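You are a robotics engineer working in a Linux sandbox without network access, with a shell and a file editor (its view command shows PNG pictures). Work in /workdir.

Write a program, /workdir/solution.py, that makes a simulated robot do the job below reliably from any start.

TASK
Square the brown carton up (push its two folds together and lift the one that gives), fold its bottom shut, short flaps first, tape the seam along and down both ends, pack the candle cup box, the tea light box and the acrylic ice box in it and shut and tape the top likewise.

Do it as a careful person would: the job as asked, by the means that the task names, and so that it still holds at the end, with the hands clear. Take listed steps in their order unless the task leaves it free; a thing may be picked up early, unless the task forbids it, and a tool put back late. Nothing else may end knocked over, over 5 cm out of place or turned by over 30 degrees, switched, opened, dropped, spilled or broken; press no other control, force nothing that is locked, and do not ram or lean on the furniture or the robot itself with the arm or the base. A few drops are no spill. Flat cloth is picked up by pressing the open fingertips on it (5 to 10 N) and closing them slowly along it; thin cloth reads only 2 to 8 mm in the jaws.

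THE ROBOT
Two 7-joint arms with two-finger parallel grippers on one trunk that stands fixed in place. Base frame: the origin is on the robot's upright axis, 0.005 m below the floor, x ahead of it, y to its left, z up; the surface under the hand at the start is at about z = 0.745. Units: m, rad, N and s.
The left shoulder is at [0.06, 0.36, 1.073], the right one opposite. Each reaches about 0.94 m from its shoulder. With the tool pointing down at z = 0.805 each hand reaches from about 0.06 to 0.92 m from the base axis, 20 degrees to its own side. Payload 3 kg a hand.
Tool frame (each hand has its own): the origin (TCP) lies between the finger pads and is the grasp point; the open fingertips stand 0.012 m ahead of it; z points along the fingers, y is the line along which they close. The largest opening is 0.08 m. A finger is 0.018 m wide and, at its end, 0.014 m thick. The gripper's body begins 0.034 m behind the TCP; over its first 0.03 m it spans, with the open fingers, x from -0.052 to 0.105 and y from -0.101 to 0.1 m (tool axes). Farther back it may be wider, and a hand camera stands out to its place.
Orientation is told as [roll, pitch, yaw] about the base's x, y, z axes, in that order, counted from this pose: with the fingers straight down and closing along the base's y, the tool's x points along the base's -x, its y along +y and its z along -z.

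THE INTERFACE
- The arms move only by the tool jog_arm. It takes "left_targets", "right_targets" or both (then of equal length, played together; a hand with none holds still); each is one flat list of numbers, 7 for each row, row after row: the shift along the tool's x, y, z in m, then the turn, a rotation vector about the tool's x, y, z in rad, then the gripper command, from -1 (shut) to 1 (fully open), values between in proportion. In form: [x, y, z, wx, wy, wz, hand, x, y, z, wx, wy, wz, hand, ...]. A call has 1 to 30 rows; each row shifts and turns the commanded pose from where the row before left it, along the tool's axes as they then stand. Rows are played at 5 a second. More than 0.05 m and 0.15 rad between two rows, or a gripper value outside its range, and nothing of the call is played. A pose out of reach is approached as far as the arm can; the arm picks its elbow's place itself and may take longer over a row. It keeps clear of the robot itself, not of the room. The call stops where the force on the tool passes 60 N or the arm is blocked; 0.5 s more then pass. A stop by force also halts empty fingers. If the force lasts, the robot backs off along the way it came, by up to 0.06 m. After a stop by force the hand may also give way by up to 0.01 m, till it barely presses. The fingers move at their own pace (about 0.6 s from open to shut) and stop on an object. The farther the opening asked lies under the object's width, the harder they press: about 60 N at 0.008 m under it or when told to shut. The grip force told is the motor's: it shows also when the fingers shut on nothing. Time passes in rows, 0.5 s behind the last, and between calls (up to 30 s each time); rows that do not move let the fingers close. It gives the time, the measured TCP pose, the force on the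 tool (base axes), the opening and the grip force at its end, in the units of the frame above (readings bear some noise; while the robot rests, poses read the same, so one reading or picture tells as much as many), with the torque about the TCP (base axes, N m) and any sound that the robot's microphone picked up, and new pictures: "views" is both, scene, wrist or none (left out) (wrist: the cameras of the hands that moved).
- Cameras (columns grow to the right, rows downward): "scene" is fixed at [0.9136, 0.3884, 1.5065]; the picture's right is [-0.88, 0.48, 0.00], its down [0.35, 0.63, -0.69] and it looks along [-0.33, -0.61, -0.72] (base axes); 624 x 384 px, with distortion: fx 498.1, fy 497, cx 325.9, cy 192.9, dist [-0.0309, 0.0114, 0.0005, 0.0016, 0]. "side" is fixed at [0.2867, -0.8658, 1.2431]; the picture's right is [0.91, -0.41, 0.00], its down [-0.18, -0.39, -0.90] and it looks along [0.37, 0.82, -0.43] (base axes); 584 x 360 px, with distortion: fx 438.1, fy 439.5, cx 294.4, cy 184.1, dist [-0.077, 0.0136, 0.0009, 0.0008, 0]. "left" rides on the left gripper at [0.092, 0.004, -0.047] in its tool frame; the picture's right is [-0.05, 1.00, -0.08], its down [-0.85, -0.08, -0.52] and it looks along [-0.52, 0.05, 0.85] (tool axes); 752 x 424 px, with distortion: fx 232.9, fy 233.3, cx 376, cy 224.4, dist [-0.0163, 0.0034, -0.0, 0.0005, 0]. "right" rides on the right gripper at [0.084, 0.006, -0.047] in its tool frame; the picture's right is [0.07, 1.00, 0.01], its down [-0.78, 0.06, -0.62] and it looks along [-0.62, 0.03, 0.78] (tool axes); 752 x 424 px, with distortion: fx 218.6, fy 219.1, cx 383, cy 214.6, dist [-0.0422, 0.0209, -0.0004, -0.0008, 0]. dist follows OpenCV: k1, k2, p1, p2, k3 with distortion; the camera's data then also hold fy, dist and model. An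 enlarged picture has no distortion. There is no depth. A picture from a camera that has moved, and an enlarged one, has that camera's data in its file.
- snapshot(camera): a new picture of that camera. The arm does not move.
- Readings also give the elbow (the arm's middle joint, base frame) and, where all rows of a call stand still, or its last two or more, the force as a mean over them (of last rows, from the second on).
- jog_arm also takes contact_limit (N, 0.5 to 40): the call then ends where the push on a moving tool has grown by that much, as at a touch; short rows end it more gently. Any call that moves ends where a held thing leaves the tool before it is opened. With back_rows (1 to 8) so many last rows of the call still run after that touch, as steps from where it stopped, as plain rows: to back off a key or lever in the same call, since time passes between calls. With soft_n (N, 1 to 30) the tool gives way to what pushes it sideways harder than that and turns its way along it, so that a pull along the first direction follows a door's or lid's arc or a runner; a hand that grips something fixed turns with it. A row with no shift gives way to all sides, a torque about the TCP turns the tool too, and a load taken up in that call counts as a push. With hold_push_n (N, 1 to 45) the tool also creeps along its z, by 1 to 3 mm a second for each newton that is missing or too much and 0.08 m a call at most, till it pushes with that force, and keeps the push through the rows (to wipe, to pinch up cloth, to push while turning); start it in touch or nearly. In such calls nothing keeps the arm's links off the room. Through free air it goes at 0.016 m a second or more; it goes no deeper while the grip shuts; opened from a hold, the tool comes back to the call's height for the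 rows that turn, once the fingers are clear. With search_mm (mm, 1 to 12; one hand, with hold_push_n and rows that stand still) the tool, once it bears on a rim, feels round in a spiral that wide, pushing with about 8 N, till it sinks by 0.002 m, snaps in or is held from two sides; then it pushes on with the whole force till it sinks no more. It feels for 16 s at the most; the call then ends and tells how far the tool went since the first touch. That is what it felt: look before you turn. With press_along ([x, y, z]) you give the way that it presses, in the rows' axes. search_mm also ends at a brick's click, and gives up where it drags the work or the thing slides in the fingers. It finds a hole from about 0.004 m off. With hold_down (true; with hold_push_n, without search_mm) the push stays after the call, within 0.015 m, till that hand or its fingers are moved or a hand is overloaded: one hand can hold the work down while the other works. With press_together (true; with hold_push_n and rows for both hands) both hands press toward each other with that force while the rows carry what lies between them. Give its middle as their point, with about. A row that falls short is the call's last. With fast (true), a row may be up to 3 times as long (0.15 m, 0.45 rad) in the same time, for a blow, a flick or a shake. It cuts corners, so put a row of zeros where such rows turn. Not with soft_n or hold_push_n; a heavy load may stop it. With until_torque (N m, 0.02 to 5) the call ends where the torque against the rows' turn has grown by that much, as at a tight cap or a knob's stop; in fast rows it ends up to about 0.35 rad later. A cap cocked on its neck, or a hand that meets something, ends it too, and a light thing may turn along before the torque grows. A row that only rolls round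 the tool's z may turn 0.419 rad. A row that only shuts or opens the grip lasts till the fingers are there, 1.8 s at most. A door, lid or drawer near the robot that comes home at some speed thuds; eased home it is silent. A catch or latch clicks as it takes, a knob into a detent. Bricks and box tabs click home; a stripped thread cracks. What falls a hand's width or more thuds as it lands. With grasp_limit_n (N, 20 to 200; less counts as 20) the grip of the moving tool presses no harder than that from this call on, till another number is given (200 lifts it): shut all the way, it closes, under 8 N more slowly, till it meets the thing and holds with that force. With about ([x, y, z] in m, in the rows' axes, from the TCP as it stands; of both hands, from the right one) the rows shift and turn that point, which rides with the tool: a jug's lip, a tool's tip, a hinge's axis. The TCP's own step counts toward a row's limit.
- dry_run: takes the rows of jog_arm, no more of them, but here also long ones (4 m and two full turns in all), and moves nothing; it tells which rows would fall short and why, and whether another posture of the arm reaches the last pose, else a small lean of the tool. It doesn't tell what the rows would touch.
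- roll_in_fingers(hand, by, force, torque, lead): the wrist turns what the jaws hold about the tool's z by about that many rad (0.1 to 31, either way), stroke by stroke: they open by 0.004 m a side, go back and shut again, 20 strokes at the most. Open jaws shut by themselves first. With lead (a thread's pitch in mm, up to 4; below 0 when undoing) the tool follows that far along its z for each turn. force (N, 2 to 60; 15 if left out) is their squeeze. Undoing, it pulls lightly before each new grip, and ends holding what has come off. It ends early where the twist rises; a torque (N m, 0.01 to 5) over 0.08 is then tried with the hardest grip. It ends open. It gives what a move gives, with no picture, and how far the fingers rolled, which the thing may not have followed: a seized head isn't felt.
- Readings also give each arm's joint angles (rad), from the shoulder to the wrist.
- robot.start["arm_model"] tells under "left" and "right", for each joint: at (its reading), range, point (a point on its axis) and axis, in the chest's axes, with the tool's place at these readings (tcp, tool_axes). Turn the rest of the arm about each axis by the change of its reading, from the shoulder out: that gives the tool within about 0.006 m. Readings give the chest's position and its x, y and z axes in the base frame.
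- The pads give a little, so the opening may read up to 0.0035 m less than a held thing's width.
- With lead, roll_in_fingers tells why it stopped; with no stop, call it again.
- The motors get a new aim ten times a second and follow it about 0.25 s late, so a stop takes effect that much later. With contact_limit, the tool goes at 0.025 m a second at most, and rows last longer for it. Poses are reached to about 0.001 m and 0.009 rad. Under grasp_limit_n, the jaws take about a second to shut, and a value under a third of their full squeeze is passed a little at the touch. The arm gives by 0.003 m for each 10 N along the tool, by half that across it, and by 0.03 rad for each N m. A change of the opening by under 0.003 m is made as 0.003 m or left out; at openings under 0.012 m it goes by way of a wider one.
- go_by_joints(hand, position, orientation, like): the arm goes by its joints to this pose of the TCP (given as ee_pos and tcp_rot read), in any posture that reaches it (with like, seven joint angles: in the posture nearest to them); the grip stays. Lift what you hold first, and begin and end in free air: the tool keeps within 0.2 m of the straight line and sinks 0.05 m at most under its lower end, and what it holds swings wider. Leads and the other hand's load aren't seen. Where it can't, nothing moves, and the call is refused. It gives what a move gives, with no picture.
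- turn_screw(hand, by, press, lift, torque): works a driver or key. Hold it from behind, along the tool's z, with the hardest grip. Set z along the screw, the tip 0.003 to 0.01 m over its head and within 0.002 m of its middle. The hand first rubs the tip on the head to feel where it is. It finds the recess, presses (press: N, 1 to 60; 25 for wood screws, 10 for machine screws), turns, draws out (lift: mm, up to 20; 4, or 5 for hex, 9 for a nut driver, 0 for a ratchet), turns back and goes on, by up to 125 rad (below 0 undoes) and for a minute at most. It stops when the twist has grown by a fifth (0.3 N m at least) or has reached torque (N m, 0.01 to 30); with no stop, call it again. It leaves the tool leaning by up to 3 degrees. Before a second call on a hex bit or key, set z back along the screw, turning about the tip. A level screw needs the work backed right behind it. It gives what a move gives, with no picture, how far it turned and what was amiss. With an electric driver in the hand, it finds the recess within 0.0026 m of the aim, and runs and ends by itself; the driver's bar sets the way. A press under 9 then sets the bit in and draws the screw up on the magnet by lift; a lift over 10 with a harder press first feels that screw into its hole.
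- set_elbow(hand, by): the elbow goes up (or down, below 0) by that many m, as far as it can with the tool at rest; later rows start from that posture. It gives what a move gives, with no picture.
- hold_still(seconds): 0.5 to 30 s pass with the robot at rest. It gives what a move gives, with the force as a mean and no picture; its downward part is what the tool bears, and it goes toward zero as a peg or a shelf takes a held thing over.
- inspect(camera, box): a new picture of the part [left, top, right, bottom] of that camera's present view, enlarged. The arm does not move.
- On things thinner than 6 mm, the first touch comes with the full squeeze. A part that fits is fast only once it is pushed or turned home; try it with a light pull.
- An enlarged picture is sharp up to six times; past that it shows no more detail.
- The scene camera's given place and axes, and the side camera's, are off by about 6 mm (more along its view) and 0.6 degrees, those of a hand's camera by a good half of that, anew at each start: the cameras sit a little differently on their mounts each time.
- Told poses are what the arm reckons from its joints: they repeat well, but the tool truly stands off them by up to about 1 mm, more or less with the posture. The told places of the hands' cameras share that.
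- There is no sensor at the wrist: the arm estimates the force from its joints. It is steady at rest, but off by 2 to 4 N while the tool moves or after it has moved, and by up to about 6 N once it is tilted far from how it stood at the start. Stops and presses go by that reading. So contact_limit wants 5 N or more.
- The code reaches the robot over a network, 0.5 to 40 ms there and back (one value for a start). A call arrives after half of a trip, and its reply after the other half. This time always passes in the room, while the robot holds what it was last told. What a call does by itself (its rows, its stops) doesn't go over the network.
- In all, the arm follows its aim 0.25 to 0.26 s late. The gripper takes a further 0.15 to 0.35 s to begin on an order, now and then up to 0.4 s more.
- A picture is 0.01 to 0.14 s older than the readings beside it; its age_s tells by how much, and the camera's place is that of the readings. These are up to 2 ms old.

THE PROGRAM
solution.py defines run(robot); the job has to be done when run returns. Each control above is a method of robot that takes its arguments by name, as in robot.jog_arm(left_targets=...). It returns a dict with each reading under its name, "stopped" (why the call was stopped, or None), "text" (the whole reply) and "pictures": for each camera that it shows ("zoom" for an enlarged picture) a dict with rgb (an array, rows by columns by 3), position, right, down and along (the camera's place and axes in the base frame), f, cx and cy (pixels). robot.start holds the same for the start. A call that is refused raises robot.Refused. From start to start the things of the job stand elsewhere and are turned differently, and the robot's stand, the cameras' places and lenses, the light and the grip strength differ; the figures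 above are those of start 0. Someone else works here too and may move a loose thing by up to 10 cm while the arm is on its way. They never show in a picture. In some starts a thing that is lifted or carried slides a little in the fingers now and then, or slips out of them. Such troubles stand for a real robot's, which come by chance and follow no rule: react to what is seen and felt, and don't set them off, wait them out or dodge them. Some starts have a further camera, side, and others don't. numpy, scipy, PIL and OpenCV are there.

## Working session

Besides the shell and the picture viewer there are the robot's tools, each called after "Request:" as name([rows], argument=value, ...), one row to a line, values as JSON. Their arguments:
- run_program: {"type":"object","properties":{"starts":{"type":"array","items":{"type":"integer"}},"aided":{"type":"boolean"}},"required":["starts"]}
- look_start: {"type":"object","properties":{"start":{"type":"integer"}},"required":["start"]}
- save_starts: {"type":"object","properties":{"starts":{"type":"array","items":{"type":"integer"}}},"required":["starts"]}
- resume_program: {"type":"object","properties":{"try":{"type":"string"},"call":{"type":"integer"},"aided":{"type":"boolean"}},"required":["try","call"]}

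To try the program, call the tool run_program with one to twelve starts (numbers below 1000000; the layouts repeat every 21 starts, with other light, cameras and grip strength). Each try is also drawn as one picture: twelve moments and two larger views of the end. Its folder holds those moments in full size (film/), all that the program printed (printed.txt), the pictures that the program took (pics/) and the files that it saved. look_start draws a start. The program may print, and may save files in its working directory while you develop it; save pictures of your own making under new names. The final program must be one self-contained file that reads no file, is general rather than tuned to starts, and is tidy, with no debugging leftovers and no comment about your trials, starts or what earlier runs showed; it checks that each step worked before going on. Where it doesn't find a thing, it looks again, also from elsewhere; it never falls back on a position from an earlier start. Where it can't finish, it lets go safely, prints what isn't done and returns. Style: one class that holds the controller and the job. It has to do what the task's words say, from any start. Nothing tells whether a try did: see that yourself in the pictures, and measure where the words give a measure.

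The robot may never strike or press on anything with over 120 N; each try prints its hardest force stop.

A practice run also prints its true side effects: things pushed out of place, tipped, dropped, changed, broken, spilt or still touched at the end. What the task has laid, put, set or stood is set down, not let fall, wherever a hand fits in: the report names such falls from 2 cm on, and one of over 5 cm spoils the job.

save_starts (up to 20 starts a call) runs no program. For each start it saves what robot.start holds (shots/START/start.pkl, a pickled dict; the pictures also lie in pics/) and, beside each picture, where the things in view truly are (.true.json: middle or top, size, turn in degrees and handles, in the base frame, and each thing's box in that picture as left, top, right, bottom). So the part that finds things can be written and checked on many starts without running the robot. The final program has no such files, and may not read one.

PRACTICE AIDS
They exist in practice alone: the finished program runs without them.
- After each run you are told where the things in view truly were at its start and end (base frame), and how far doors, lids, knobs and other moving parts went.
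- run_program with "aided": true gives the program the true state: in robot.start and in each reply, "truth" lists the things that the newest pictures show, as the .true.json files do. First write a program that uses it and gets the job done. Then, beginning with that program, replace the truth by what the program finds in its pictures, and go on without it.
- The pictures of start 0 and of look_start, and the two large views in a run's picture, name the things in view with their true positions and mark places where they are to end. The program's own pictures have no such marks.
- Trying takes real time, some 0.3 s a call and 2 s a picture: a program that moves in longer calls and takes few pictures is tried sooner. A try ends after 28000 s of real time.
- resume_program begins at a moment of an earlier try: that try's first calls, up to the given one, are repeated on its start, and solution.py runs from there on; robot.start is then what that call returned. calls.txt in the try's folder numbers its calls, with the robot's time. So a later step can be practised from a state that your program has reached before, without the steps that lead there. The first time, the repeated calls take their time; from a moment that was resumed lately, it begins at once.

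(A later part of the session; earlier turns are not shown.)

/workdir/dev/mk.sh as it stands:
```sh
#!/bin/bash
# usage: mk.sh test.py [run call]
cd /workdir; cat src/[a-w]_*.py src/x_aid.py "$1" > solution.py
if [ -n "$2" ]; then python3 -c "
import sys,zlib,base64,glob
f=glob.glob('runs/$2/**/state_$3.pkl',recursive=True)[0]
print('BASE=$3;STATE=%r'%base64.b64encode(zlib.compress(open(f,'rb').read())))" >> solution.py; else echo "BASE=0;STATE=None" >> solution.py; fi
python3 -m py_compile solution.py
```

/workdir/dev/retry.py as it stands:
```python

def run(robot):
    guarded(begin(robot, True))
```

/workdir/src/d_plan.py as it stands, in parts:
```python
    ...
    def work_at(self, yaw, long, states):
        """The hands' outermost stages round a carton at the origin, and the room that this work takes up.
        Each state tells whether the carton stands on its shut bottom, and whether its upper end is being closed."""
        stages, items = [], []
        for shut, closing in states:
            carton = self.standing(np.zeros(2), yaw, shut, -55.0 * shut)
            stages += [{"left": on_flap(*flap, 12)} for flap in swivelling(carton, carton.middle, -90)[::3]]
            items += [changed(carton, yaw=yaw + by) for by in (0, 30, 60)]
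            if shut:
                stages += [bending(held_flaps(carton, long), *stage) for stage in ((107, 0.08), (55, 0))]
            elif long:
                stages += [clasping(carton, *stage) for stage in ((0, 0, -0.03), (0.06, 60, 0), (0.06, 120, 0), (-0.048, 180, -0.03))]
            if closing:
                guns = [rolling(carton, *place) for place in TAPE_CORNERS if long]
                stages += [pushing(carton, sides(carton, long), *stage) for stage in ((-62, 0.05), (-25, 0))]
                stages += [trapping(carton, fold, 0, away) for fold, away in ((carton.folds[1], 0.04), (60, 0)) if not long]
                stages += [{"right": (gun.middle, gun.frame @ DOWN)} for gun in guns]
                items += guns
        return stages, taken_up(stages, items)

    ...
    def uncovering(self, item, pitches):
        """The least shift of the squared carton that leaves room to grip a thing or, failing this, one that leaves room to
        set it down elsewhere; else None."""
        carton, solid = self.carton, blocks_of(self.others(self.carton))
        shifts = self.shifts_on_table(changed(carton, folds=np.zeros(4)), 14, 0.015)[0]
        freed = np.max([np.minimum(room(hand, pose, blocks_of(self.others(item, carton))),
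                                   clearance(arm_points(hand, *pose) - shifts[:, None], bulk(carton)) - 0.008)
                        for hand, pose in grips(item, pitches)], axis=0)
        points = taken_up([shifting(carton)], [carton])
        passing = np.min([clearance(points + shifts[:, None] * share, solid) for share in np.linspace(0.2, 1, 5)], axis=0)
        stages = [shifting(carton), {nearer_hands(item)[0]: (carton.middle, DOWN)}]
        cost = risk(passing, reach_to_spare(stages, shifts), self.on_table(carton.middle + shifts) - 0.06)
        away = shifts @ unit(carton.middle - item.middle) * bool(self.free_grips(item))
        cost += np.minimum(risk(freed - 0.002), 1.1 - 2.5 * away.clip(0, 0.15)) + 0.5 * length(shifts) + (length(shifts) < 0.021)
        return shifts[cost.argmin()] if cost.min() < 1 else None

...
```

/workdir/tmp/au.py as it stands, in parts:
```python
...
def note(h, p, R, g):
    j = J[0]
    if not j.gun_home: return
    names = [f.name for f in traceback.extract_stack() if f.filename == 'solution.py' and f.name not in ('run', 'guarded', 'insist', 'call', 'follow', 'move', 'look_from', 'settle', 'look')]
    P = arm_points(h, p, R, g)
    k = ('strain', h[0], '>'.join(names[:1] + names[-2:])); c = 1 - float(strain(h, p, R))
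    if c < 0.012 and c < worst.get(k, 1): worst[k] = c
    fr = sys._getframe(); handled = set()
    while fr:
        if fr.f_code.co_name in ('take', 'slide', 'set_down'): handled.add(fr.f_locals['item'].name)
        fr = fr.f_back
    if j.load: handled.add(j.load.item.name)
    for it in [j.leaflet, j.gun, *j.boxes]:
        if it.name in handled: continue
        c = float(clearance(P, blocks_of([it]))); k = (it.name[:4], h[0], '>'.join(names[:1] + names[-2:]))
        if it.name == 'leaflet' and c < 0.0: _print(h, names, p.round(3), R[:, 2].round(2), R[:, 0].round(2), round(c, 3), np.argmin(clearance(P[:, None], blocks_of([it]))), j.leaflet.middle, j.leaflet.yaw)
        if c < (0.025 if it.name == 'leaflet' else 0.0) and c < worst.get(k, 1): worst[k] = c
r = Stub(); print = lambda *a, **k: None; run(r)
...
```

```bash
cd /workdir && sed "s/        if c < (0.025/        if it.name == 'leaflet' and c < 0.03 and 'trap_short_flaps' in names: _print(h, names[-1], p.round(3), R[:, 2].round(2), R[:, 0].round(2), round(c, 3), (i:=np.argmin(clearance(P[:, None], blocks_of([it])))), (P[i]-it.middle)@axes_of(it))\n&/" dev/audit.py > tmp/au.py && OMP_NUM_THREADS=1 python3 tmp/au.py 9 | cut -c1-200
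```

```text
left travel [0.651 0.107 0.984] [ 0.06 -0.99 -0.09] [-0.79  0.01 -0.61] 0.029 24 [-0.2339 -0.0202  0.2002]
left travel [0.651 0.107 0.973] [ 0.06 -0.99 -0.09] [-0.79  0.01 -0.61] 0.024 24 [-0.2339 -0.0202  0.1884]
left travel [0.651 0.107 0.961] [ 0.06 -0.99 -0.09] [-0.79  0.01 -0.61] 0.024 24 [-0.2339 -0.0202  0.1766]
left travel [0.651 0.107 0.949] [ 0.06 -0.99 -0.09] [-0.79  0.01 -0.61] 0.024 24 [-0.2339 -0.0202  0.1649]
left travel [0.651 0.107 0.937] [ 0.06 -0.99 -0.09] [-0.79  0.01 -0.61] 0.024 24 [-0.2339 -0.0202  0.1531]
left travel [0.651 0.107 0.925] [ 0.06 -0.99 -0.09] [-0.79  0.01 -0.61] 0.024 24 [-0.2339 -0.0202  0.1413]
left travel [0.651 0.107 0.925] [ 0.06 -0.99 -0.09] [-0.79  0.01 -0.61] 0.024 24 [-0.2339 -0.0202  0.1413]
left approach [0.651 0.107 0.925] [ 0.06 -0.99 -0.09] [-0.79  0.01 -0.61] 0.024 24 [-0.2339 -0.0202  0.1413]
left approach [0.651 0.107 0.925] [ 0.06 -0.99 -0.09] [-0.79  0.01 -0.61] 0.024 24 [-0.2339 -0.0202  0.1413]
left approach [0.651 0.107 0.925] [ 0.06 -0.99 -0.09] [-0.79  0.01 -0.61] 0.024 24 [-0.2339 -0.0202  0.1413]
left trap_short_flaps [0.651 0.107 0.915] [ 0.06 -0.99 -0.09] [-0.79  0.01 -0.61] 0.024 24 [-0.2339 -0.0202  0.1313]
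left trap_short_flaps [0.651 0.107 0.905] [ 0.06 -0.99 -0.09] [-0.79  0.01 -0.61] 0.024 24 [-0.2339 -0.0202  0.1213]
left trap_short_flaps [0.651 0.107 0.895] [ 0.06 -0.99 -0.09] [-0.79  0.01 -0.61] 0.024 24 [-0.2339 -0.0202  0.1113]
left trap_short_flaps [0.651 0.107 0.885] [ 0.06 -0.99 -0.09] [-0.79  0.01 -0.61] 0.024 24 [-0.2339 -0.0202  0.1013]
left trap_short_flaps [0.651 0.107 0.875] [ 0.06 -0.99 -0.09] [-0.79  0.01 -0.61] 0.024 24 [-0.2339 -0.0202  0.0913]
left trap_short_flaps [0.652 0.098 0.874] [ 0.06 -0.99 -0.09] [-0.79  0.01 -0.61] 0.017 24 [-0.2268 -0.0272  0.0904]
left trap_short_flaps [0.652 0.088 0.874] [ 0.06 -0.99 -0.09] [-0.79  0.01 -0.61] 0.01 24 [-0.2198 -0.0343  0.0895]
left trap_short_flaps [0.653 0.078 0.873] [ 0.06 -0.99 -0.09] [-0.79  0.01 -0.61] 0.003 24 [-0.2128 -0.0413  0.0886]
left trap_short_flaps [0.653 0.068 0.872] [ 0.06 -0.99 -0.09] [-0.79  0.01 -0.61] -0.001 24 [-0.2057 -0.0484  0.0876]
left shut_on_flaps [0.653 0.068 0.872] [ 0.06 -0.99 -0.09] [-0.79  0.01 -0.61] -0.001 24 [-0.2057 -0.0484  0.0876]
left shut_on_flaps [0.653 0.068 0.872] [ 0.06 -0.99 -0.09] [-0.79  0.01 -0.61] -0.001 24 [-0.2057 -0.0484  0.0876]
left shut_on_flaps [0.653 0.068 0.872] [ 0.06 -0.99 -0.09] [-0.79  0.01 -0.61] -0.001 24 [-0.2057 -0.0484  0.0876]
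left shift [0.653 0.068 0.872] [ 0.06 -0.99 -0.09] [-0.79  0.01 -0.61] -0.001 24 [-0.2057 -0.0484  0.0876]
left trap_short_flaps [0.653 0.068 0.872] [ 0.06 -0.99 -0.09] [-0.79  0.01 -0.61] -0.001 24 [-0.2057 -0.0484  0.0876]
left trap_short_flaps [0.653 0.068 0.872] [ 0.06 -0.99 -0.09] [-0.79  0.01 -0.61] -0.001 24 [-0.2057 -0.0484  0.0876]
left trap_short_flaps [0.653 0.068 0.872] [ 0.06 -0.99 -0.09] [-0.79  0.01 -0.61] -0.001 24 [-0.2057 -0.0484  0.0876]
left trap_short_flaps [0.653 0.068 0.872] [ 0.06 -0.99 -0.09] [-0.79  0.01 -0.61] -0.001 24 [-0.2057 -0.0484  0.0876]
left trap_short_flaps [0.653 0.068 0.872] [ 0.06 -0.99 -0.09] [-0.79  0.01 -0.61] -0.001 24 [-0.2057 -0.0484  0.0876]
left trap_short_flaps [0.653 0.068 0.872] [ 0.06 -0.99 -0.09] [-0.79  0.01 -0.61] -0.001 24 [-0.2057 -0.0484  0.0876]
left trap_short_flaps [0.653 0.068 0.872] [ 0.06 -0.99 -0.09] [-0.79  0.01 -0.61] -0.001 24 [-0.2057 -0.0484  0.0876]
left trap_short_flaps [0.65  0.067 0.875] [ 0.07 -0.99 -0.1 ] [-0.74  0.02 -0.68] 0.005 24 [-0.2053 -0.0478  0.1003]
left trap_short_flaps [0.647 0.067 0.879] [ 0.07 -0.99 -0.11] [-0.67  0.03 -0.74] 0.011 24 [-0.2053 -0.0479  0.1133]
left trap_short_flaps [0.643 0.066 0.881] [ 0.08 -0.99 -0.12] [-0.61  0.04 -0.79] 0.018 24 [-0.2063 -0.049   0.1259]
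left trap_short_flaps [0.64  0.065 0.884] [ 0.1  -0.99 -0.13] [-0.54  0.06 -0.84] 0.024 25 [-0.2339 -0.0266  0.1432]
left trap_short_flaps [0.635 0.065 0.886] [ 0.11 -0.99 -0.13] [-0.46  0.07 -0.89] 0.027 25 [-0.2365 -0.0299  0.1555]
left trap_short_flaps [0.631 0.064 0.888] [ 0.12 -0.98 -0.14] [-0.38  0.08 -0.92] 0.028 39 [-0.2384 -0.0717  0.0938]
left trap_short_flaps [0.627 0.063 0.89 ] [ 0.13 -0.98 -0.14] [-0.3   0.1  -0.95] 0.028 39 [-0.2381 -0.0714  0.1029]
9 leaf l trap_short_flaps>trap_short_flaps -1; leaf l make_room_to_open>bring>set_down 21; leaf r make_room_to_tape>bring>take 22
```

```bash
cd /workdir && cat > tmp/e.py <<'E'
import sys; sys.path.insert(0,'dev'); from sub import *
sub('src/d_plan.py','''for fold, away in ((carton.folds[1], 0.04), (60, 0)) if not long]''','''for fold in (carton.folds[1], 60) for away in (0, 0.04) if not long]''')
E
python3 tmp/e.py; dev/mk.sh dev/retry.py; for k in 8 9 10 15 3 6; do echo $k; done | OMP_NUM_THREADS=1 xargs -P2 -n1 python3 dev/audit.py; OMP_NUM_THREADS=1 timeout 450 python3 dev/p1.py 8 9 10 15 29 30 31 50 51 52 71 72 73 93 114 135 2>&1 | cut -c1-200;
```

```text
9 strain l turn_over>turn_over 7; strain l stand_up>stand_up 11; leaf l trap_short_flaps>trap_short_flaps 16; leaf l pack>set_in>take 20; leaf l make_room_to_open>bring>set_down 20
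8 strain r fetch_gun>slide>drag 5; leaf l make_room_to_open>approach>travel 10; leaf l pack>set_in>take 21
10 strain r fetch_gun>slide>drag 4; leaf l pack>set_in>take 19; leaf l make_room_to_open>bring>set_down 21
15 leaf l pack>set_in>take 9; leaf l make_room_to_tape>bring>set_down 11
3 
6 
9 [ 0.54 -0.13] [10, -80]  can tea acr car(drag 21cm) | tap(drag22 18cm) | | | tap(boss23 15cm) 22s
8 [0.53 0.  ] [0, -80]  can tea acr car(drag 20cm) | tap(drag34 22cm) | | tea | tap(boss23 14cm) tap(drag22 6cm) 25s
10 [0.5  0.16] [10, -80]  can tea acr car(drag 13cm) | tap(drag40 17cm) | | | tap(tow24 14cm) 20s
15 [ 0.59 -0.06] [0, -80]  can tea car(drag 19cm) | tap(tow12 16cm) | can | car tea | tap(tow12 16cm) 23s
29 [0.53 0.  ] [0, -80]  can acr car(drag 20cm) | tap(drag34 22cm) | | !!the candle cup box cannot be got at 23s
30 [ 0.54 -0.13] [10, -80]  can tea acr car(drag 21cm) | tap(drag22 17cm) | | car | tap(boss23 15cm) 19s
31 [0.5  0.16] [10, -80]  can tea acr car(drag 13cm) | tap(drag40 17cm) | | | tap(tow24 14cm) 18s
50 [0.53 0.  ] [0, -80]  can acr car(drag 20cm) | tap(drag34 22cm) | tea | acr | tap(boss23 14cm) tap(drag22 6cm) 22s
51 [ 0.54 -0.13] [10, -80]  can tea acr car(drag 21cm) | can tap(drag22 18cm) | | | tap(boss23 15cm) 23s
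52 [0.5  0.16] [10, -80]  can tea acr car(drag 13cm) | acr tap(drag40 17cm) | | | tap(tow24 14cm) 22s
71 [0.53 0.  ] [0, -80]  can tea acr car(drag 20cm) | tap(drag34 22cm) | | tea acr | tap(boss23 14cm) tap(drag22 6cm) 28s
72 [ 0.54 -0.13] [10, -80]  can tea acr car(drag 21cm) | can tap(drag22 18cm) | | | tap(boss23 15cm) 24s
73 [0.5  0.16] [10, -80]  can tea acr car(drag 13cm) | tea tap(drag40 17cm) | | | tap(tow24 14cm) 22s
93 [ 0.54 -0.13] [10, -80]  can tea acr car(drag 21cm) | can tap(drag22 18cm) | | | tap(boss23 15cm) 24s
114 [ 0.54 -0.13] [10, -80]  can tea acr car(drag 21cm) | tap(drag22 18cm) | tea | | tap(boss23 15cm) 24s
135 [ 0.54 -0.13] [10, -80]  can tea acr car(drag 21cm) | tap(drag22 17cm) | | car | tap(boss23 15cm) 21s
```

```bash
cd /workdir && sed -i 's/1.1 - 2.5 \* away.clip(0, 0.15)/1.15 - 4.5 * away.clip(0, 0.12)/' src/d_plan.py && OMP_NUM_THREADS=1 python3 dev/p1.py 29 7 12 28 | cut -c1-420; dev/mk.sh dev/retry.py; OMP_NUM_THREADS=1 python3 dev/smoke.py 7
```

```text
7 [ 0.62 -0.13] [0, -90]  can(0.84 0.10 165) tea(0.79 -0.62 151) acr(0.88 -0.17 11) car(drag 18cm)(0.68 -0.11 -97) | tea(0.89 -0.34 181) tap(drag22 19cm)(0.76 -0.56 62) | | car(0.53 -0.11 -90) acr(0.82 -0.26 101) | tap(tow0 6cm)(0.81 -0.58 62) tap(boss23 11cm)(0.92 -0.62 62) 24s
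29 [0.53 0.  ] [0, -80]  can(0.78 0.36 -41) acr(0.83 -0.06 48) car(drag 20cm)(0.59 -0.02 -74) | tap(drag34 22cm)(0.80 -0.40 85) | | car(0.59 -0.15 -80) can(0.58 0.15 -71) tea(0.64 0.23 200) car(0.51 -0.04 -80) acr(0.78 -0.10 78) | tap(boss23 14cm)(0.93 -0.37 85) tap(drag22 6cm)(0.99 -0.36 85) 28s
12 [ 0.59 -0.03] [0, -90]  tea(0.76 0.27 38) acr(0.79 0.08 215) car(drag 11cm)(0.65 -0.11 -105) | tap(boss23 14cm)(0.77 -0.53 69) | | car(0.73 -0.14 -90) car(0.56 -0.15 -90) | tap(boss23 14cm)(0.91 -0.51 69) 25s
28 [ 0.62 -0.13] [0, -90]  can(0.79 -0.62 144) tea(0.84 0.10 166) acr(0.88 -0.18 10) car(drag 18cm)(0.68 -0.11 -97) | can(0.88 -0.32 174) tap(drag22 19cm)(0.76 -0.56 62) | | car(0.59 -0.08 -90) car(0.53 -0.11 -90) acr(0.82 -0.25 -80) | tap(tow0 6cm)(0.81 -0.58 62) tap(boss23 11cm)(0.92 -0.62 62) 24s
The carton is packed, shut and taped.
495 calls
```

Request:
run_program(starts=[70,71,72,73,66,78,75,83,65,67,76,82], aided=true)

```text
start 70: the program ran to its end; ended at 1408 s after 567 calls; force stops 0; side effects: none; picture: runs/101_start70/film.png
truly, at the start (base frame, m): brown carton middle [0.714, -0.282, 0.748], turned -66.0 degrees; candle cup box middle [0.505, -0.096, 0.767], turned 165.0 degrees; brown carton inside top [0.673, -0.299, 0.817], turned -66.0 degrees; tea light box middle [0.653, -0.095, 0.765], turned -59.0 degrees; acrylic ice box middle [0.788, -0.052, 0.766], turned 101.0 degrees; brown carton left bottom flap middle [0.628, -0.289, 0.754], turned to 0.0 degrees (shut 90.0, open 0.0); brown carton front bottom flap middle [0.636, -0.316, 0.748], turned to 0.0 degrees (shut 90.0, open 0.0); brown carton back bottom flap middle [0.689, -0.439, 0.757], turned to 0.0 degrees (shut 90.0, open 0.0); brown carton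 right bottom flap middle [0.704, -0.463, 0.751], turned to -0.0 degrees (shut 90.0, open 0.0); brown carton left wall middle [0.703, -0.256, 0.754], turned to 2.0 degrees (shut 90.0, open 0.0); brown carton back wall middle [0.767, -0.405, 0.757], turned to 178.0 degrees (shut 90.0, open 0.0); brown carton right wall middle [0.779, -0.431, 0.751], turned to 2.0 degrees (shut 90.0, open 0.0); brown carton left top flap middle [0.777, -0.224, 0.754], turned to 0.0 degrees (shut 90.0, open 0.0); brown carton front top flap middle [0.792, -0.248, 0.748], turned to 0.0 degrees (shut 90.0, open 0.0); brown carton back top flap middle [0.845, -0.371, 0.757], turned to 0.0 degrees (shut 90.0, open 0.0); brown carton right top flap middle [0.853, -0.398, 0.751], turned to -0.0 degrees (shut 90.0, open 0.0)
truly, at the end (base frame, m): brown carton middle [0.628, -0.198, 0.799], turned -179.0 degrees
truly, parts that move: brown carton left bottom flap turns from 90 (shut) to 0 (open) degrees: 0 at the start, -22.7 to 117.9 on the way, 89.6 at the end; brown carton front bottom flap turns from 90 (shut) to 0 (open) degrees: 0 at the start, -0.1 to 90.3 on the way, 90 at the end; brown carton back bottom flap turns from 90 (shut) to 0 (open) degrees: 0 at the start, -31.4 to 90.3 on the way, 90 at the end; brown carton right bottom flap turns from 90 (shut) to 0 (open) degrees: -0 at the start, -26.8 to 116.3 on the way, 89.6 at the end; brown carton left wall turns from 90 (shut) to 0 (open) degrees: 2 at the start, 2 to 134 on the way, 88.6 at the end; brown carton back wall turns from 90 (shut) to 0 (open) degrees: 178 at the start, 46 to 178 on the way, 91.4 at the end; brown carton right wall turns from 90 (shut) to 0 (open) degrees: 2 at the start, 2 to 134 on the way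, 88.6 at the end; brown carton left top flap turns from 90 (shut) to 0 (open) degrees: 0 at the start, -54.1 to 94.8 on the way, 89.7 at the end
The carton is packed, shut and taped.

start 71: the program ran to its end; ended at 1397 s after 555 calls; force stops 0; side effects: none; picture: runs/101_start71/film.png
truly, at the start (base frame, m): brown carton middle [0.636, -0.215, 0.737], turned -44.0 degrees; candle cup box middle [0.482, -0.029, 0.756], turned -85.0 degrees; brown carton inside top [0.605, -0.247, 0.806], turned -44.0 degrees; tea light box middle [0.668, 0.028, 0.754], turned 157.0 degrees; acrylic ice box middle [0.658, 0.187, 0.755], turned -68.0 degrees; brown carton left bottom flap middle [0.56, -0.254, 0.743], turned to 0.0 degrees (shut 90.0, open 0.0); brown carton front bottom flap middle [0.577, -0.276, 0.737], turned to 0.0 degrees (shut 90.0, open 0.0); brown carton left wall middle [0.616, -0.196, 0.743], turned to 2.0 degrees (shut 90.0, open 0.0); leaflet middle [0.952, 0.088, 0.867], turned -39.0 degrees; brown carton back bottom flap middle [0.674, -0.37, 0.745], turned to 0.0 degrees (shut 90.0, open 0.0); brown carton right bottom flap middle [0.697, -0.386, 0.739], turned to -0.0 degrees (shut 90.0, open 0.0); brown carton back wall middle [0.733, -0.309, 0.745], turned to 178.0 degrees (shut 90.0, open 0.0); brown carton left top flap middle [0.673, -0.137, 0.743], turned to 0.0 degrees (shut 90.0, open 0.0); brown carton front top flap middle [0.695, -0.154, 0.737], turned to 0.0 degrees (shut 90.0, open 0.0); brown carton right wall middle [0.753, -0.328, 0.739], turned to 2.0 degrees (shut 90.0, open 0.0); brown carton back top flap middle [0.792, -0.247, 0.745], turned to 0.0 degrees (shut 90.0, open 0.0)
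truly, at the end (base frame, m): brown carton middle [0.534, -0.069, 0.787], turned -180.0 degrees; brown carton inside top [0.534, 0.0, 0.743], turned -180.0 degrees; door lever middle [0.725, 0.751, 1.015], turned to -0.0 degrees (shut 0.0, open 40.0); door middle [0.523, 0.957, 0.994], turned to 0.0 degrees (shut 0.0, open 100.0)
truly, parts that move: brown carton left bottom flap turns from 90 (shut) to 0 (open) degrees: 0 at the start, -27.1 to 116.1 on the way, 89.6 at the end; brown carton front bottom flap turns from 90 (shut) to 0 (open) degrees: 0 at the start, -0.5 to 90.2 on the way, 90 at the end; brown carton left wall turns from 90 (shut) to 0 (open) degrees: 2 at the start, 2 to 134 on the way, 88.7 at the end; brown carton back bottom flap turns from 90 (shut) to 0 (open) degrees: 0 at the start, -29.5 to 90.3 on the way, 90 at the end; brown carton right bottom flap turns from 90 (shut) to 0 (open) degrees: -0 at the start, -23.6 to 117.4 on the way, 89.7 at the end; brown carton back wall turns from 90 (shut) to 0 (open) degrees: 178 at the start, 46 to 178 on the way, 91.3 at the end; brown carton left top flap turns from 90 (shut) to 0 (open) degrees: 0 at the start, -53.6 to 94.5 on the way, 89.7 at the end; brown carton front top flap turns from 90 (shut) to 0 (open) degrees: 0 at the start, -53.6 to 90.3 on the way, 90 at the end
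The carton is packed, shut and taped.

start 72: the program ran to its end; ended at 1493 s after 592 calls; force stops 0; side effects: none; picture: runs/101_start72/film.png
truly, at the start (base frame, m): brown carton middle [0.708, -0.217, 0.737], turned -78.0 degrees; candle cup box middle [0.46, -0.111, 0.756], turned 132.0 degrees; brown carton inside top [0.665, -0.226, 0.806], turned -78.0 degrees; tea light box middle [0.517, -0.03, 0.754], turned -67.0 degrees; acrylic ice box middle [0.641, 0.012, 0.755], turned -65.0 degrees; leaflet middle [0.935, 0.011, 0.868], turned -41.0 degrees; brown carton back bottom flap middle [0.652, -0.366, 0.745], turned to 0.0 degrees (shut 90.0, open 0.0); brown carton right bottom flap middle [0.661, -0.392, 0.739], turned to -0.0 degrees (shut 90.0, open 0.0); brown carton front bottom flap middle [0.625, -0.234, 0.737], turned to 0.0 degrees (shut 90.0, open 0.0); brown carton left bottom flap middle [0.623, -0.206, 0.743], turned to 0.0 degrees (shut 90.0, open 0.0); brown carton left wall middle [0.703, -0.19, 0.743], turned to 2.0 degrees (shut 90.0, open 0.0); brown carton left top flap middle [0.782, -0.174, 0.743], turned to 0.0 degrees (shut 90.0, open 0.0); brown carton back wall middle [0.735, -0.349, 0.745], turned to 178.0 degrees (shut 90.0, open 0.0); brown carton right wall middle [0.741, -0.376, 0.739], turned to 2.0 degrees (shut 90.0, open 0.0)
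truly, at the end (base frame, m): brown carton middle [0.559, -0.198, 0.787], turned -171.0 degrees; door lever middle [0.886, 0.616, 1.016], turned to -0.0 degrees (shut 0.0, open 40.0)
truly, parts that move: brown carton back bottom flap turns from 90 (shut) to 0 (open) degrees: 0 at the start, -28.7 to 90.3 on the way, 89.5 at the end; brown carton right bottom flap turns from 90 (shut) to 0 (open) degrees: -0 at the start, -25.6 to 115.2 on the way, 89.6 at the end; brown carton front bottom flap turns from 90 (shut) to 0 (open) degrees: 0 at the start, -0.2 to 89.7 on the way, 89.7 at the end; brown carton left bottom flap turns from 90 (shut) to 0 (open) degrees: 0 at the start, -23.8 to 115.2 on the way, 89.6 at the end; brown carton left wall turns from 90 (shut) to 0 (open) degrees: 2 at the start, 2 to 134.6 on the way, 87.3 at the end; brown carton left top flap turns from 90 (shut) to 0 (open) degrees: 0 at the start, -54 to 91.9 on the way, 89.6 at the end; brown carton back wall turns from 90 (shut) to 0 (open) degrees: 178 at the start, 45.4 to 178 on the way, 92.7 at the end; brown carton right wall turns from 90 (shut) to 0 (open) degrees: 2 at the start, 2 to 134.6 on the way, 87.3 at the end
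The carton is packed, shut and taped.

start 73: the program ran to its end; ended at 1501 s after 596 calls; force stops 0; side effects: none; picture: runs/101_start73/film.png
truly, at the start (base frame, m): brown carton middle [0.656, 0.088, 0.733], turned 64.0 degrees; candle cup box middle [0.524, 0.375, 0.752], turned -117.0 degrees; brown carton inside top [0.696, 0.068, 0.802], turned 64.0 degrees; tea light box middle [0.417, 0.244, 0.75], turned -151.0 degrees; acrylic ice box middle [0.386, 0.137, 0.751], turned -33.0 degrees; brown carton left wall middle [0.644, 0.063, 0.739], turned to 2.0 degrees (shut 90.0, open 0.0); brown carton left bottom flap middle [0.717, 0.027, 0.739], turned to 0.0 degrees (shut 90.0, open 0.0); brown carton left top flap middle [0.571, 0.099, 0.739], turned to 0.0 degrees (shut 90.0, open 0.0); brown carton front bottom flap middle [0.733, 0.05, 0.733], turned to 0.0 degrees (shut 90.0, open 0.0); brown carton back top flap middle [0.639, 0.247, 0.742], turned to 0.0 degrees (shut 90.0, open 0.0); brown carton front top flap middle [0.58, 0.125, 0.733], turned to 0.0 degrees (shut 90.0, open 0.0); brown carton back wall middle [0.716, 0.209, 0.742], turned to 178.0 degrees (shut 90.0, open 0.0); brown carton back bottom flap middle [0.792, 0.172, 0.742], turned to 0.0 degrees (shut 90.0, open 0.0); red tape gun middle [0.919, -0.004, 0.76], turned 67.0 degrees
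truly, at the end (base frame, m): brown carton middle [0.483, 0.228, 0.784], turned 11.0 degrees; brown carton front top flap middle [0.49, 0.194, 0.834], turned to 90.3 degrees (shut 90.0, open 0.0); brown carton right top flap middle [0.558, 0.172, 0.83], turned to 90.0 degrees (shut 90.0, open 0.0); brown carton left top flap middle [0.436, 0.148, 0.83], turned to 90.0 degrees (shut 90.0, open 0.0); door lever middle [0.469, 0.965, 1.012], turned to -0.0 degrees (shut 0.0, open 40.0)
truly, parts that move: brown carton left wall turns from 90 (shut) to 0 (open) degrees: 2 at the start, 2 to 135 on the way, 89.8 at the end; brown carton left bottom flap turns from 90 (shut) to 0 (open) degrees: 0 at the start, -26.3 to 116.7 on the way, 89.7 at the end; brown carton left top flap turns from 90 (shut) to 0 (open) degrees: 0 at the start, -54.3 to 90.5 on the way, 90 at the end; brown carton front bottom flap turns from 90 (shut) to 0 (open) degrees: 0 at the start, -3.1 to 90.3 on the way, 90 at the end; brown carton back top flap turns from 90 (shut) to 0 (open) degrees: 0 at the start, -54.2 to 90.3 on the way, 90.3 at the end; brown carton front top flap turns from 90 (shut) to 0 (open) degrees: 0 at the start, -53.8 to 90.3 on the way, 90.3 at the end; brown carton back wall turns from 90 (shut) to 0 (open) degrees: 178 at the start, 45 to 178 on the way, 90.2 at the end; brown carton back bottom flap turns from 90 (shut) to 0 (open) degrees: 0 at the start, -23.9 to 90.4 on the way, 90 at the end
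The carton is packed, shut and taped.

start 66: the program ran to its end; ended at 1296 s after 512 calls; force stops 0; side effects: none; picture: runs/101_start66/film.png
truly, at the start (base frame, m): brown carton middle [0.666, -0.001, 0.737], turned -74.0 degrees; candle cup box middle [0.448, 0.035, 0.756], turned -32.0 degrees; brown carton inside top [0.623, -0.014, 0.806], turned -74.0 degrees; tea light box middle [0.461, 0.11, 0.754], turned -38.0 degrees; acrylic ice box middle [0.575, 0.15, 0.755], turned -140.0 degrees; brown carton back bottom flap middle [0.622, -0.155, 0.746], turned to 0.0 degrees (shut 90.0, open 0.0); brown carton back wall middle [0.704, -0.131, 0.746], turned to 178.0 degrees (shut 90.0, open 0.0); leaflet middle [0.879, 0.177, 0.868], turned -68.0 degrees; brown carton front bottom flap middle [0.584, -0.025, 0.737], turned to 0.0 degrees (shut 90.0, open 0.0); brown carton back top flap middle [0.785, -0.106, 0.746], turned to 0.0 degrees (shut 90.0, open 0.0); brown carton left bottom flap middle [0.58, 0.002, 0.743], turned to 0.0 degrees (shut 90.0, open 0.0); brown carton left top flap middle [0.736, 0.048, 0.743], turned to 0.0 degrees (shut 90.0, open 0.0); brown carton left wall middle [0.658, 0.025, 0.743], turned to 2.0 degrees (shut 90.0, open 0.0); red tape gun middle [0.831, -0.341, 0.764], turned 7.0 degrees; brown carton front top flap middle [0.747, 0.023, 0.737], turned to 0.0 degrees (shut 90.0, open 0.0)
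truly, at the end (base frame, m): brown carton middle [0.565, -0.088, 0.788], turned -179.0 degrees; brown carton inside top [0.563, -0.018, 0.743], turned -179.0 degrees
truly, parts that move: brown carton back bottom flap turns from 90 (shut) to 0 (open) degrees: 0 at the start, -15.8 to 90.3 on the way, 90 at the end; brown carton back wall turns from 90 (shut) to 0 (open) degrees: 178 at the start, 45 to 178 on the way, 90.8 at the end; brown carton front bottom flap turns from 90 (shut) to 0 (open) degrees: 0 at the start, -0.3 to 90.3 on the way, 90 at the end; brown carton back top flap turns from 90 (shut) to 0 (open) degrees: 0 at the start, -53.6 to 87.1 on the way, 87.1 at the end; brown carton left bottom flap turns from 90 (shut) to 0 (open) degrees: 0 at the start, -25.7 to 111.5 on the way, 89.7 at the end; brown carton left top flap turns from 90 (shut) to 0 (open) degrees: 0 at the start, -55.7 to 90.5 on the way, 89.4 at the end; brown carton left wall turns from 90 (shut) to 0 (open) degrees: 2 at the start, 2 to 135 on the way, 89.2 at the end; brown carton front top flap turns from 90 (shut) to 0 (open) degrees: 0 at the start, -54.1 to 90.1 on the way, 86.6 at the end
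The carton is packed, shut and taped.

start 78: the program ran to its end; ended at 1411 s after 571 calls; force stops 1, the hardest at 60 N; side effects: order cups broken; picture: runs/101_start78/film.png
truly, at the start (base frame, m): brown carton middle [0.671, -0.304, 0.746], turned -30.0 degrees; candle cup box middle [0.533, -0.148, 0.765], turned 15.0 degrees; brown carton inside top [0.649, -0.342, 0.815], turned -30.0 degrees; tea light box middle [0.604, 0.04, 0.763], turned -58.0 degrees; acrylic ice box middle [0.772, -0.041, 0.764], turned 49.0 degrees; brown carton left bottom flap middle [0.607, -0.36, 0.752], turned to 0.0 degrees (shut 90.0, open 0.0); brown carton front bottom flap middle [0.629, -0.377, 0.746], turned to 0.0 degrees (shut 90.0, open 0.0); brown carton left wall middle [0.647, -0.29, 0.752], turned to 2.0 degrees (shut 90.0, open 0.0); brown carton left top flap middle [0.688, -0.22, 0.752], turned to 0.0 degrees (shut 90.0, open 0.0); brown carton front top flap middle [0.714, -0.23, 0.746], turned to 0.0 degrees (shut 90.0, open 0.0)
truly, at the end (base frame, m): brown carton middle [0.596, -0.13, 0.797], turned -179.0 degrees; door middle [0.687, 0.851, 1.003], turned to 0.0 degrees (shut 0.0, open 100.0); door lever middle [0.852, 0.614, 1.025], turned to -0.0 degrees (shut 0.0, open 40.0)
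truly, parts that move: brown carton left bottom flap turns from 90 (shut) to 0 (open) degrees: 0 at the start, -23.9 to 122.7 on the way, 89.6 at the end; brown carton front bottom flap turns from 90 (shut) to 0 (open) degrees: 0 at the start, -0.6 to 90.3 on the way, 90 at the end; brown carton left wall turns from 90 (shut) to 0 (open) degrees: 2 at the start, 2 to 135 on the way, 89.9 at the end; brown carton left top flap turns from 90 (shut) to 0 (open) degrees: 0 at the start, -54.2 to 97.1 on the way, 89.9 at the end; brown carton front top flap turns from 90 (shut) to 0 (open) degrees: 0 at the start, -54.5 to 90.3 on the way, 90.1 at the end; brown carton back wall turns from 90 (shut) to 0 (open) degrees: 178 at the start, 45 to 178 on the way, 90.1 at the end; brown carton back top flap turns from 90 (shut) to 0 (open) degrees: 0 at the start, -54.7 to 90.2 on the way, 90.2 at the end; brown carton back bottom flap turns from 90 (shut) to 0 (open) degrees: 0 at the start, -32.2 to 90.3 on the way, 90 at the end
The carton is packed, shut and taped.

start 75: the program ran to its end; ended at 1391 s after 554 calls; force stops 0; side effects: none; picture: runs/101_start75/film.png
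truly, at the start (base frame, m): brown carton middle [0.694, -0.22, 0.746], turned -44.0 degrees; candle cup box middle [0.433, -0.109, 0.765], turned 149.0 degrees; brown carton inside top [0.663, -0.252, 0.815], turned -44.0 degrees; tea light box middle [0.492, 0.027, 0.763], turned 38.0 degrees; acrylic ice box middle [0.564, -0.039, 0.764], turned -26.0 degrees; brown carton left bottom flap middle [0.618, -0.259, 0.752], turned to 0.0 degrees (shut 90.0, open 0.0); brown carton front bottom flap middle [0.635, -0.281, 0.746], turned to 0.0 degrees (shut 90.0, open 0.0); brown carton left wall middle [0.674, -0.201, 0.752], turned to 2.0 degrees (shut 90.0, open 0.0); brown carton back bottom flap middle [0.731, -0.375, 0.755], turned to 0.0 degrees (shut 90.0, open 0.0); brown carton right bottom flap middle [0.753, -0.392, 0.748], turned to -0.0 degrees (shut 90.0, open 0.0); brown carton back wall middle [0.791, -0.314, 0.755], turned to 178.0 degrees (shut 90.0, open 0.0); brown carton left top flap middle [0.731, -0.143, 0.752], turned to 0.0 degrees (shut 90.0, open 0.0); brown carton front top flap middle [0.754, -0.159, 0.746], turned to 0.0 degrees (shut 90.0, open 0.0)
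truly, at the end (base frame, m): brown carton middle [0.598, -0.095, 0.797], turned -180.0 degrees; door middle [0.647, 0.879, 1.003], turned to 0.0 degrees (shut 0.0, open 100.0)
truly, parts that move: brown carton left bottom flap turns from 90 (shut) to 0 (open) degrees: 0 at the start, -26.2 to 113.1 on the way, 89.6 at the end; brown carton front bottom flap turns from 90 (shut) to 0 (open) degrees: 0 at the start, -0.4 to 90.3 on the way, 90 at the end; brown carton left wall turns from 90 (shut) to 0 (open) degrees: 2 at the start, 2 to 134.9 on the way, 89.6 at the end; brown carton back bottom flap turns from 90 (shut) to 0 (open) degrees: 0 at the start, -28.5 to 90.3 on the way, 90 at the end; brown carton right bottom flap turns from 90 (shut) to 0 (open) degrees: -0 at the start, -23.5 to 114 on the way, 89.7 at the end; brown carton back wall turns from 90 (shut) to 0 (open) degrees: 178 at the start, 45.1 to 178 on the way, 90.4 at the end; brown carton left top flap turns from 90 (shut) to 0 (open) degrees: 0 at the start, -54.1 to 91.2 on the way, 89.7 at the end; brown carton front top flap turns from 90 (shut) to 0 (open) degrees: 0 at the start, -54.6 to 90.3 on the way, 89.9 at the end
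The carton is packed, shut and taped.

start 83: the program ran to its end; ended at 1293 s after 514 calls; force stops 0; side effects: none; picture: runs/101_start83/film.png
truly, at the start (base frame, m): brown carton middle [0.649, -0.271, 0.749], turned -33.0 degrees; candle cup box middle [0.785, -0.097, 0.768], turned 63.0 degrees; brown carton inside top [0.625, -0.309, 0.818], turned -33.0 degrees; tea light box middle [0.602, 0.026, 0.766], turned -42.0 degrees; acrylic ice box middle [0.423, -0.028, 0.767], turned 81.0 degrees; brown carton left bottom flap middle [0.582, -0.324, 0.755], turned to 0.0 degrees (shut 90.0, open 0.0); brown carton front bottom flap middle [0.603, -0.343, 0.749], turned to 0.0 degrees (shut 90.0, open 0.0); brown carton left wall middle [0.626, -0.256, 0.755], turned to 2.0 degrees (shut 90.0, open 0.0); brown carton back bottom flap middle [0.715, -0.417, 0.758], turned to 0.0 degrees (shut 90.0, open 0.0); brown carton left top flap middle [0.671, -0.188, 0.755], turned to 0.0 degrees (shut 90.0, open 0.0); brown carton right bottom flap middle [0.741, -0.428, 0.751], turned to -0.0 degrees (shut 90.0, open 0.0); brown carton front top flap middle [0.696, -0.2, 0.749], turned to 0.0 degrees (shut 90.0, open 0.0); brown carton back wall middle [0.762, -0.345, 0.758], turned to 178.0 degrees (shut 90.0, open 0.0)
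truly, at the end (base frame, m): brown carton middle [0.582, -0.1, 0.8], turned -179.0 degrees
truly, parts that move: brown carton left bottom flap turns from 90 (shut) to 0 (open) degrees: 0 at the start, -25.3 to 114.3 on the way, 89.7 at the end; brown carton front bottom flap turns from 90 (shut) to 0 (open) degrees: 0 at the start, -0.5 to 90.3 on the way, 90 at the end; brown carton left wall turns from 90 (shut) to 0 (open) degrees: 2 at the start, 2 to 135 on the way, 89.2 at the end; brown carton back bottom flap turns from 90 (shut) to 0 (open) degrees: 0 at the start, -20.6 to 90.3 on the way, 90 at the end; brown carton left top flap turns from 90 (shut) to 0 (open) degrees: 0 at the start, -54 to 91.7 on the way, 89.5 at the end; brown carton right bottom flap turns from 90 (shut) to 0 (open) degrees: -0 at the start, -23.5 to 114.8 on the way, 89.7 at the end; brown carton front top flap turns from 90 (shut) to 0 (open) degrees: 0 at the start, -53.9 to 90.3 on the way, 87.9 at the end; brown carton back wall turns from 90 (shut) to 0 (open) degrees: 178 at the start, 45 to 178 on the way, 90.8 at the end
The carton is packed, shut and taped.

start 65: the program ran to its end; ended at 1501 s after 608 calls; force stops 0; side effects: none; picture: runs/101_start65/film.png
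truly, at the start (base frame, m): brown carton middle [0.657, -0.168, 0.742], turned -73.0 degrees; candle cup box middle [0.78, -0.039, 0.761], turned 122.0 degrees; brown carton inside top [0.614, -0.181, 0.811], turned -73.0 degrees; tea light box middle [0.46, -0.009, 0.759], turned 114.0 degrees; acrylic ice box middle [0.708, 0.13, 0.76], turned 111.0 degrees; brown carton back bottom flap middle [0.614, -0.322, 0.75], turned to 0.0 degrees (shut 90.0, open 0.0); brown carton front bottom flap middle [0.575, -0.193, 0.742], turned to 0.0 degrees (shut 90.0, open 0.0); brown carton left bottom flap middle [0.571, -0.165, 0.748], turned to 0.0 degrees (shut 90.0, open 0.0); brown carton right bottom flap middle [0.626, -0.347, 0.744], turned to -0.0 degrees (shut 90.0, open 0.0); brown carton back wall middle [0.696, -0.298, 0.75], turned to 178.0 degrees (shut 90.0, open 0.0); brown carton left wall middle [0.649, -0.142, 0.748], turned to 2.0 degrees (shut 90.0, open 0.0); brown carton right wall middle [0.704, -0.324, 0.744], turned to 2.0 degrees (shut 90.0, open 0.0); brown carton back top flap middle [0.777, -0.273, 0.75], turned to 0.0 degrees (shut 90.0, open 0.0); brown carton left top flap middle [0.727, -0.119, 0.748], turned to 0.0 degrees (shut 90.0, open 0.0); brown carton front top flap middle [0.738, -0.144, 0.742], turned to 0.0 degrees (shut 90.0, open 0.0); brown carton right top flap middle [0.781, -0.301, 0.744], turned to -0.0 degrees (shut 90.0, open 0.0)
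truly, at the end (base frame, m): brown carton middle [0.617, -0.086, 0.792], turned -179.0 degrees
truly, parts that move: brown carton back bottom flap turns from 90 (shut) to 0 (open) degrees: 0 at the start, -24.7 to 90.3 on the way, 90 at the end; brown carton front bottom flap turns from 90 (shut) to 0 (open) degrees: 0 at the start, -0.2 to 90.1 on the way, 90 at the end; brown carton left bottom flap turns from 90 (shut) to 0 (open) degrees: 0 at the start, -25.4 to 115.1 on the way, 89.6 at the end; brown carton right bottom flap turns from 90 (shut) to 0 (open) degrees: -0 at the start, -23.7 to 116.2 on the way, 89.7 at the end; brown carton back wall turns from 90 (shut) to 0 (open) degrees: 178 at the start, 45 to 178 on the way, 90.2 at the end; brown carton left wall turns from 90 (shut) to 0 (open) degrees: 2 at the start, 2 to 135 on the way, 89.9 at the end; brown carton right wall turns from 90 (shut) to 0 (open) degrees: 2 at the start, 2 to 135 on the way, 89.9 at the end; brown carton back top flap turns from 90 (shut) to 0 (open) degrees: 0 at the start, -53.7 to 90 on the way, 90 at the end
The carton is packed, shut and taped.

start 67: the program ran to its end; ended at 1482 s after 600 calls; force stops 0; side effects: none; picture: runs/101_start67/film.png
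truly, at the start (base frame, m): brown carton middle [0.67, -0.178, 0.747], turned -64.0 degrees; candle cup box middle [0.432, 0.028, 0.766], turned 99.0 degrees; brown carton inside top [0.63, -0.197, 0.816], turned -64.0 degrees; tea light box middle [0.557, 0.047, 0.764], turned -57.0 degrees; acrylic ice box middle [0.694, 0.132, 0.765], turned -83.0 degrees; brown carton back bottom flap middle [0.653, -0.336, 0.755], turned to 0.0 degrees (shut 90.0, open 0.0); brown carton right bottom flap middle [0.669, -0.359, 0.749], turned to -0.0 degrees (shut 90.0, open 0.0); brown carton front bottom flap middle [0.594, -0.215, 0.747], turned to 0.0 degrees (shut 90.0, open 0.0); brown carton left bottom flap middle [0.585, -0.189, 0.753], turned to 0.0 degrees (shut 90.0, open 0.0); brown carton back wall middle [0.73, -0.299, 0.755], turned to 178.0 degrees (shut 90.0, open 0.0); brown carton right wall middle [0.742, -0.324, 0.749], turned to 2.0 degrees (shut 90.0, open 0.0); brown carton left wall middle [0.658, -0.153, 0.753], turned to 2.0 degrees (shut 90.0, open 0.0); brown carton left top flap middle [0.731, -0.117, 0.753], turned to 0.0 degrees (shut 90.0, open 0.0); brown carton back top flap middle [0.806, -0.261, 0.755], turned to 0.0 degrees (shut 90.0, open 0.0); brown carton right top flap middle [0.815, -0.288, 0.749], turned to -0.0 degrees (shut 90.0, open 0.0); brown carton front top flap middle [0.747, -0.14, 0.747], turned to 0.0 degrees (shut 90.0, open 0.0)
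truly, at the end (base frame, m): brown carton middle [0.566, -0.083, 0.797], turned -179.0 degrees
truly, parts that move: brown carton back bottom flap turns from 90 (shut) to 0 (open) degrees: 0 at the start, -20 to 90.3 on the way, 90 at the end; brown carton right bottom flap turns from 90 (shut) to 0 (open) degrees: -0 at the start, -24.5 to 117.1 on the way, 89.6 at the end; brown carton front bottom flap turns from 90 (shut) to 0 (open) degrees: 0 at the start, -0.4 to 90.3 on the way, 90 at the end; brown carton left bottom flap turns from 90 (shut) to 0 (open) degrees: 0 at the start, -23.9 to 115.9 on the way, 89.6 at the end; brown carton back wall turns from 90 (shut) to 0 (open) degrees: 178 at the start, 45 to 178 on the way, 90.3 at the end; brown carton right wall turns from 90 (shut) to 0 (open) degrees: 2 at the start, 2 to 135 on the way, 89.7 at the end; brown carton left wall turns from 90 (shut) to 0 (open) degrees: 2 at the start, 2 to 135 on the way, 89.7 at the end; brown carton left top flap turns from 90 (shut) to 0 (open) degrees: 0 at the start, -53.9 to 91.7 on the way, 89.7 at the end
The carton is packed, shut and taped.

start 76: the program ran to its end; ended at 300 s after 101 calls; force stops 0; side effects: order cups broken; picture: runs/101_start76/film.png
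truly, at the start (base frame, m): brown carton middle [0.564, -0.093, 0.742], turned -14.0 degrees; candle cup box middle [0.702, 0.075, 0.762], turned 83.0 degrees; brown carton inside top [0.553, -0.136, 0.812], turned -14.0 degrees; tea light box middle [0.631, 0.121, 0.76], turned -104.0 degrees; acrylic ice box middle [0.487, 0.17, 0.761], turned 55.0 degrees; red tape gun middle [0.541, -0.353, 0.77], turned 57.0 degrees; brown carton left bottom flap middle [0.518, -0.165, 0.749], turned to 0.0 degrees (shut 90.0, open 0.0); brown carton front bottom flap middle [0.543, -0.175, 0.742], turned to 0.0 degrees (shut 90.0, open 0.0); brown carton left wall middle [0.537, -0.086, 0.749], turned to 2.0 degrees (shut 90.0, open 0.0); brown carton back bottom flap middle [0.674, -0.208, 0.751], turned to 0.0 degrees (shut 90.0, open 0.0); brown carton left top flap middle [0.557, -0.007, 0.749], turned to 0.0 degrees (shut 90.0, open 0.0); brown carton right bottom flap middle [0.702, -0.211, 0.745], turned to -0.0 degrees (shut 90.0, open 0.0); brown carton back wall middle [0.695, -0.126, 0.751], turned to 178.0 degrees (shut 90.0, open 0.0); brown carton front top flap middle [0.585, -0.01, 0.742], turned to 0.0 degrees (shut 90.0, open 0.0); brown carton back top flap middle [0.716, -0.043, 0.751], turned to 0.0 degrees (shut 90.0, open 0.0)
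truly, at the end (base frame, m): brown carton middle [0.564, -0.093, 0.742], turned -14.0 degrees; candle cup box middle [0.763, 0.142, 0.762], turned 83.0 degrees; brown carton inside top [0.553, -0.136, 0.812], turned -14.0 degrees; tea light box middle [0.631, 0.121, 0.76], turned -104.0 degrees; acrylic ice box middle [0.487, 0.17, 0.761], turned 55.0 degrees; red tape gun middle [0.541, -0.353, 0.77], turned 57.0 degrees
truly, parts that move: brown carton left bottom flap turns from 90 (shut) to 0 (open) degrees: 0 at the start, 0 to 0 on the way, 0 at the end; brown carton front bottom flap turns from 90 (shut) to 0 (open) degrees: 0 at the start, 0 to 0 on the way, 0 at the end; brown carton left wall turns from 90 (shut) to 0 (open) degrees: 2 at the start, 2 to 2 on the way, 2 at the end; brown carton back bottom flap turns from 90 (shut) to 0 (open) degrees: 0 at the start, 0 to 0 on the way, 0 at the end; brown carton left top flap turns from 90 (shut) to 0 (open) degrees: 0 at the start, 0 to 0 on the way, 0 at the end; brown carton right bottom flap turns from 90 (shut) to 0 (open) degrees: -0 at the start, -0 to -0 on the way, -0 at the end; brown carton back wall turns from 90 (shut) to 0 (open) degrees: 178 at the start, 178 to 178 on the way, 178 at the end; brown carton front top flap turns from 90 (shut) to 0 (open) degrees: 0 at the start, 0 to 0 on the way, 0 at the end
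Stopped (the candle cup box is not in the fingers). Not done: finding the things and making room, and all that follows it.

start 82: the program ran to its end; ended at 1285 s after 503 calls; force stops 0; side effects: none; picture: runs/101_start82/film.png
truly, at the start (base frame, m): brown carton middle [0.398, -0.128, 0.735], turned -89.0 degrees; candle cup box middle [0.542, 0.036, 0.754], turned 70.0 degrees; brown carton inside top [0.353, -0.129, 0.804], turned -89.0 degrees; tea light box middle [0.46, 0.14, 0.752], turned -47.0 degrees; acrylic ice box middle [0.694, 0.088, 0.753], turned -102.0 degrees; leaflet middle [0.794, -0.275, 0.866], turned -107.0 degrees; brown carton back top flap middle [0.486, -0.261, 0.743], turned to 0.0 degrees (shut 90.0, open 0.0); brown carton back wall middle [0.4, -0.263, 0.743], turned to 178.0 degrees (shut 90.0, open 0.0); brown carton right wall middle [0.401, -0.291, 0.737], turned to 2.0 degrees (shut 90.0, open 0.0); brown carton front top flap middle [0.483, -0.127, 0.735], turned to 0.0 degrees (shut 90.0, open 0.0); brown carton left top flap middle [0.478, -0.099, 0.741], turned to 0.0 degrees (shut 90.0, open 0.0); red tape gun middle [0.479, -0.524, 0.762], turned -55.0 degrees; brown carton left wall middle [0.397, -0.101, 0.741], turned to 2.0 degrees (shut 90.0, open 0.0); brown carton right bottom flap middle [0.32, -0.292, 0.737], turned to -0.0 degrees (shut 90.0, open 0.0); brown carton back bottom flap middle [0.315, -0.265, 0.743], turned to 0.0 degrees (shut 90.0, open 0.0); brown carton left bottom flap middle [0.316, -0.102, 0.741], turned to 0.0 degrees (shut 90.0, open 0.0)
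truly, at the end (base frame, m): brown carton middle [0.526, -0.038, 0.785], turned -176.0 degrees; brown carton inside top [0.521, 0.031, 0.741], turned -176.0 degrees; red tape gun middle [0.477, -0.523, 0.762], turned -56.0 degrees
truly, parts that move: brown carton back top flap turns from 90 (shut) to 0 (open) degrees: 0 at the start, -54.2 to 90 on the way, 90 at the end; brown carton back wall turns from 90 (shut) to 0 (open) degrees: 178 at the start, 45.7 to 178 on the way, 92.9 at the end; brown carton right wall turns from 90 (shut) to 0 (open) degrees: 2 at the start, 2 to 134.3 on the way, 87.1 at the end; brown carton front top flap turns from 90 (shut) to 0 (open) degrees: 0 at the start, -54 to 90.3 on the way, 90 at the end; brown carton left top flap turns from 90 (shut) to 0 (open) degrees: 0 at the start, -54.7 to 92.3 on the way, 89.7 at the end; brown carton left wall turns from 90 (shut) to 0 (open) degrees: 2 at the start, 2 to 134.3 on the way, 87.1 at the end; brown carton right bottom flap turns from 90 (shut) to 0 (open) degrees: -0 at the start, -23.7 to 115.8 on the way, 89.7 at the end; brown carton back bottom flap turns from 90 (shut) to 0 (open) degrees: 0 at the start, -27.3 to 90.3 on the way, 90 at the end
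The carton is packed, shut and taped.
```

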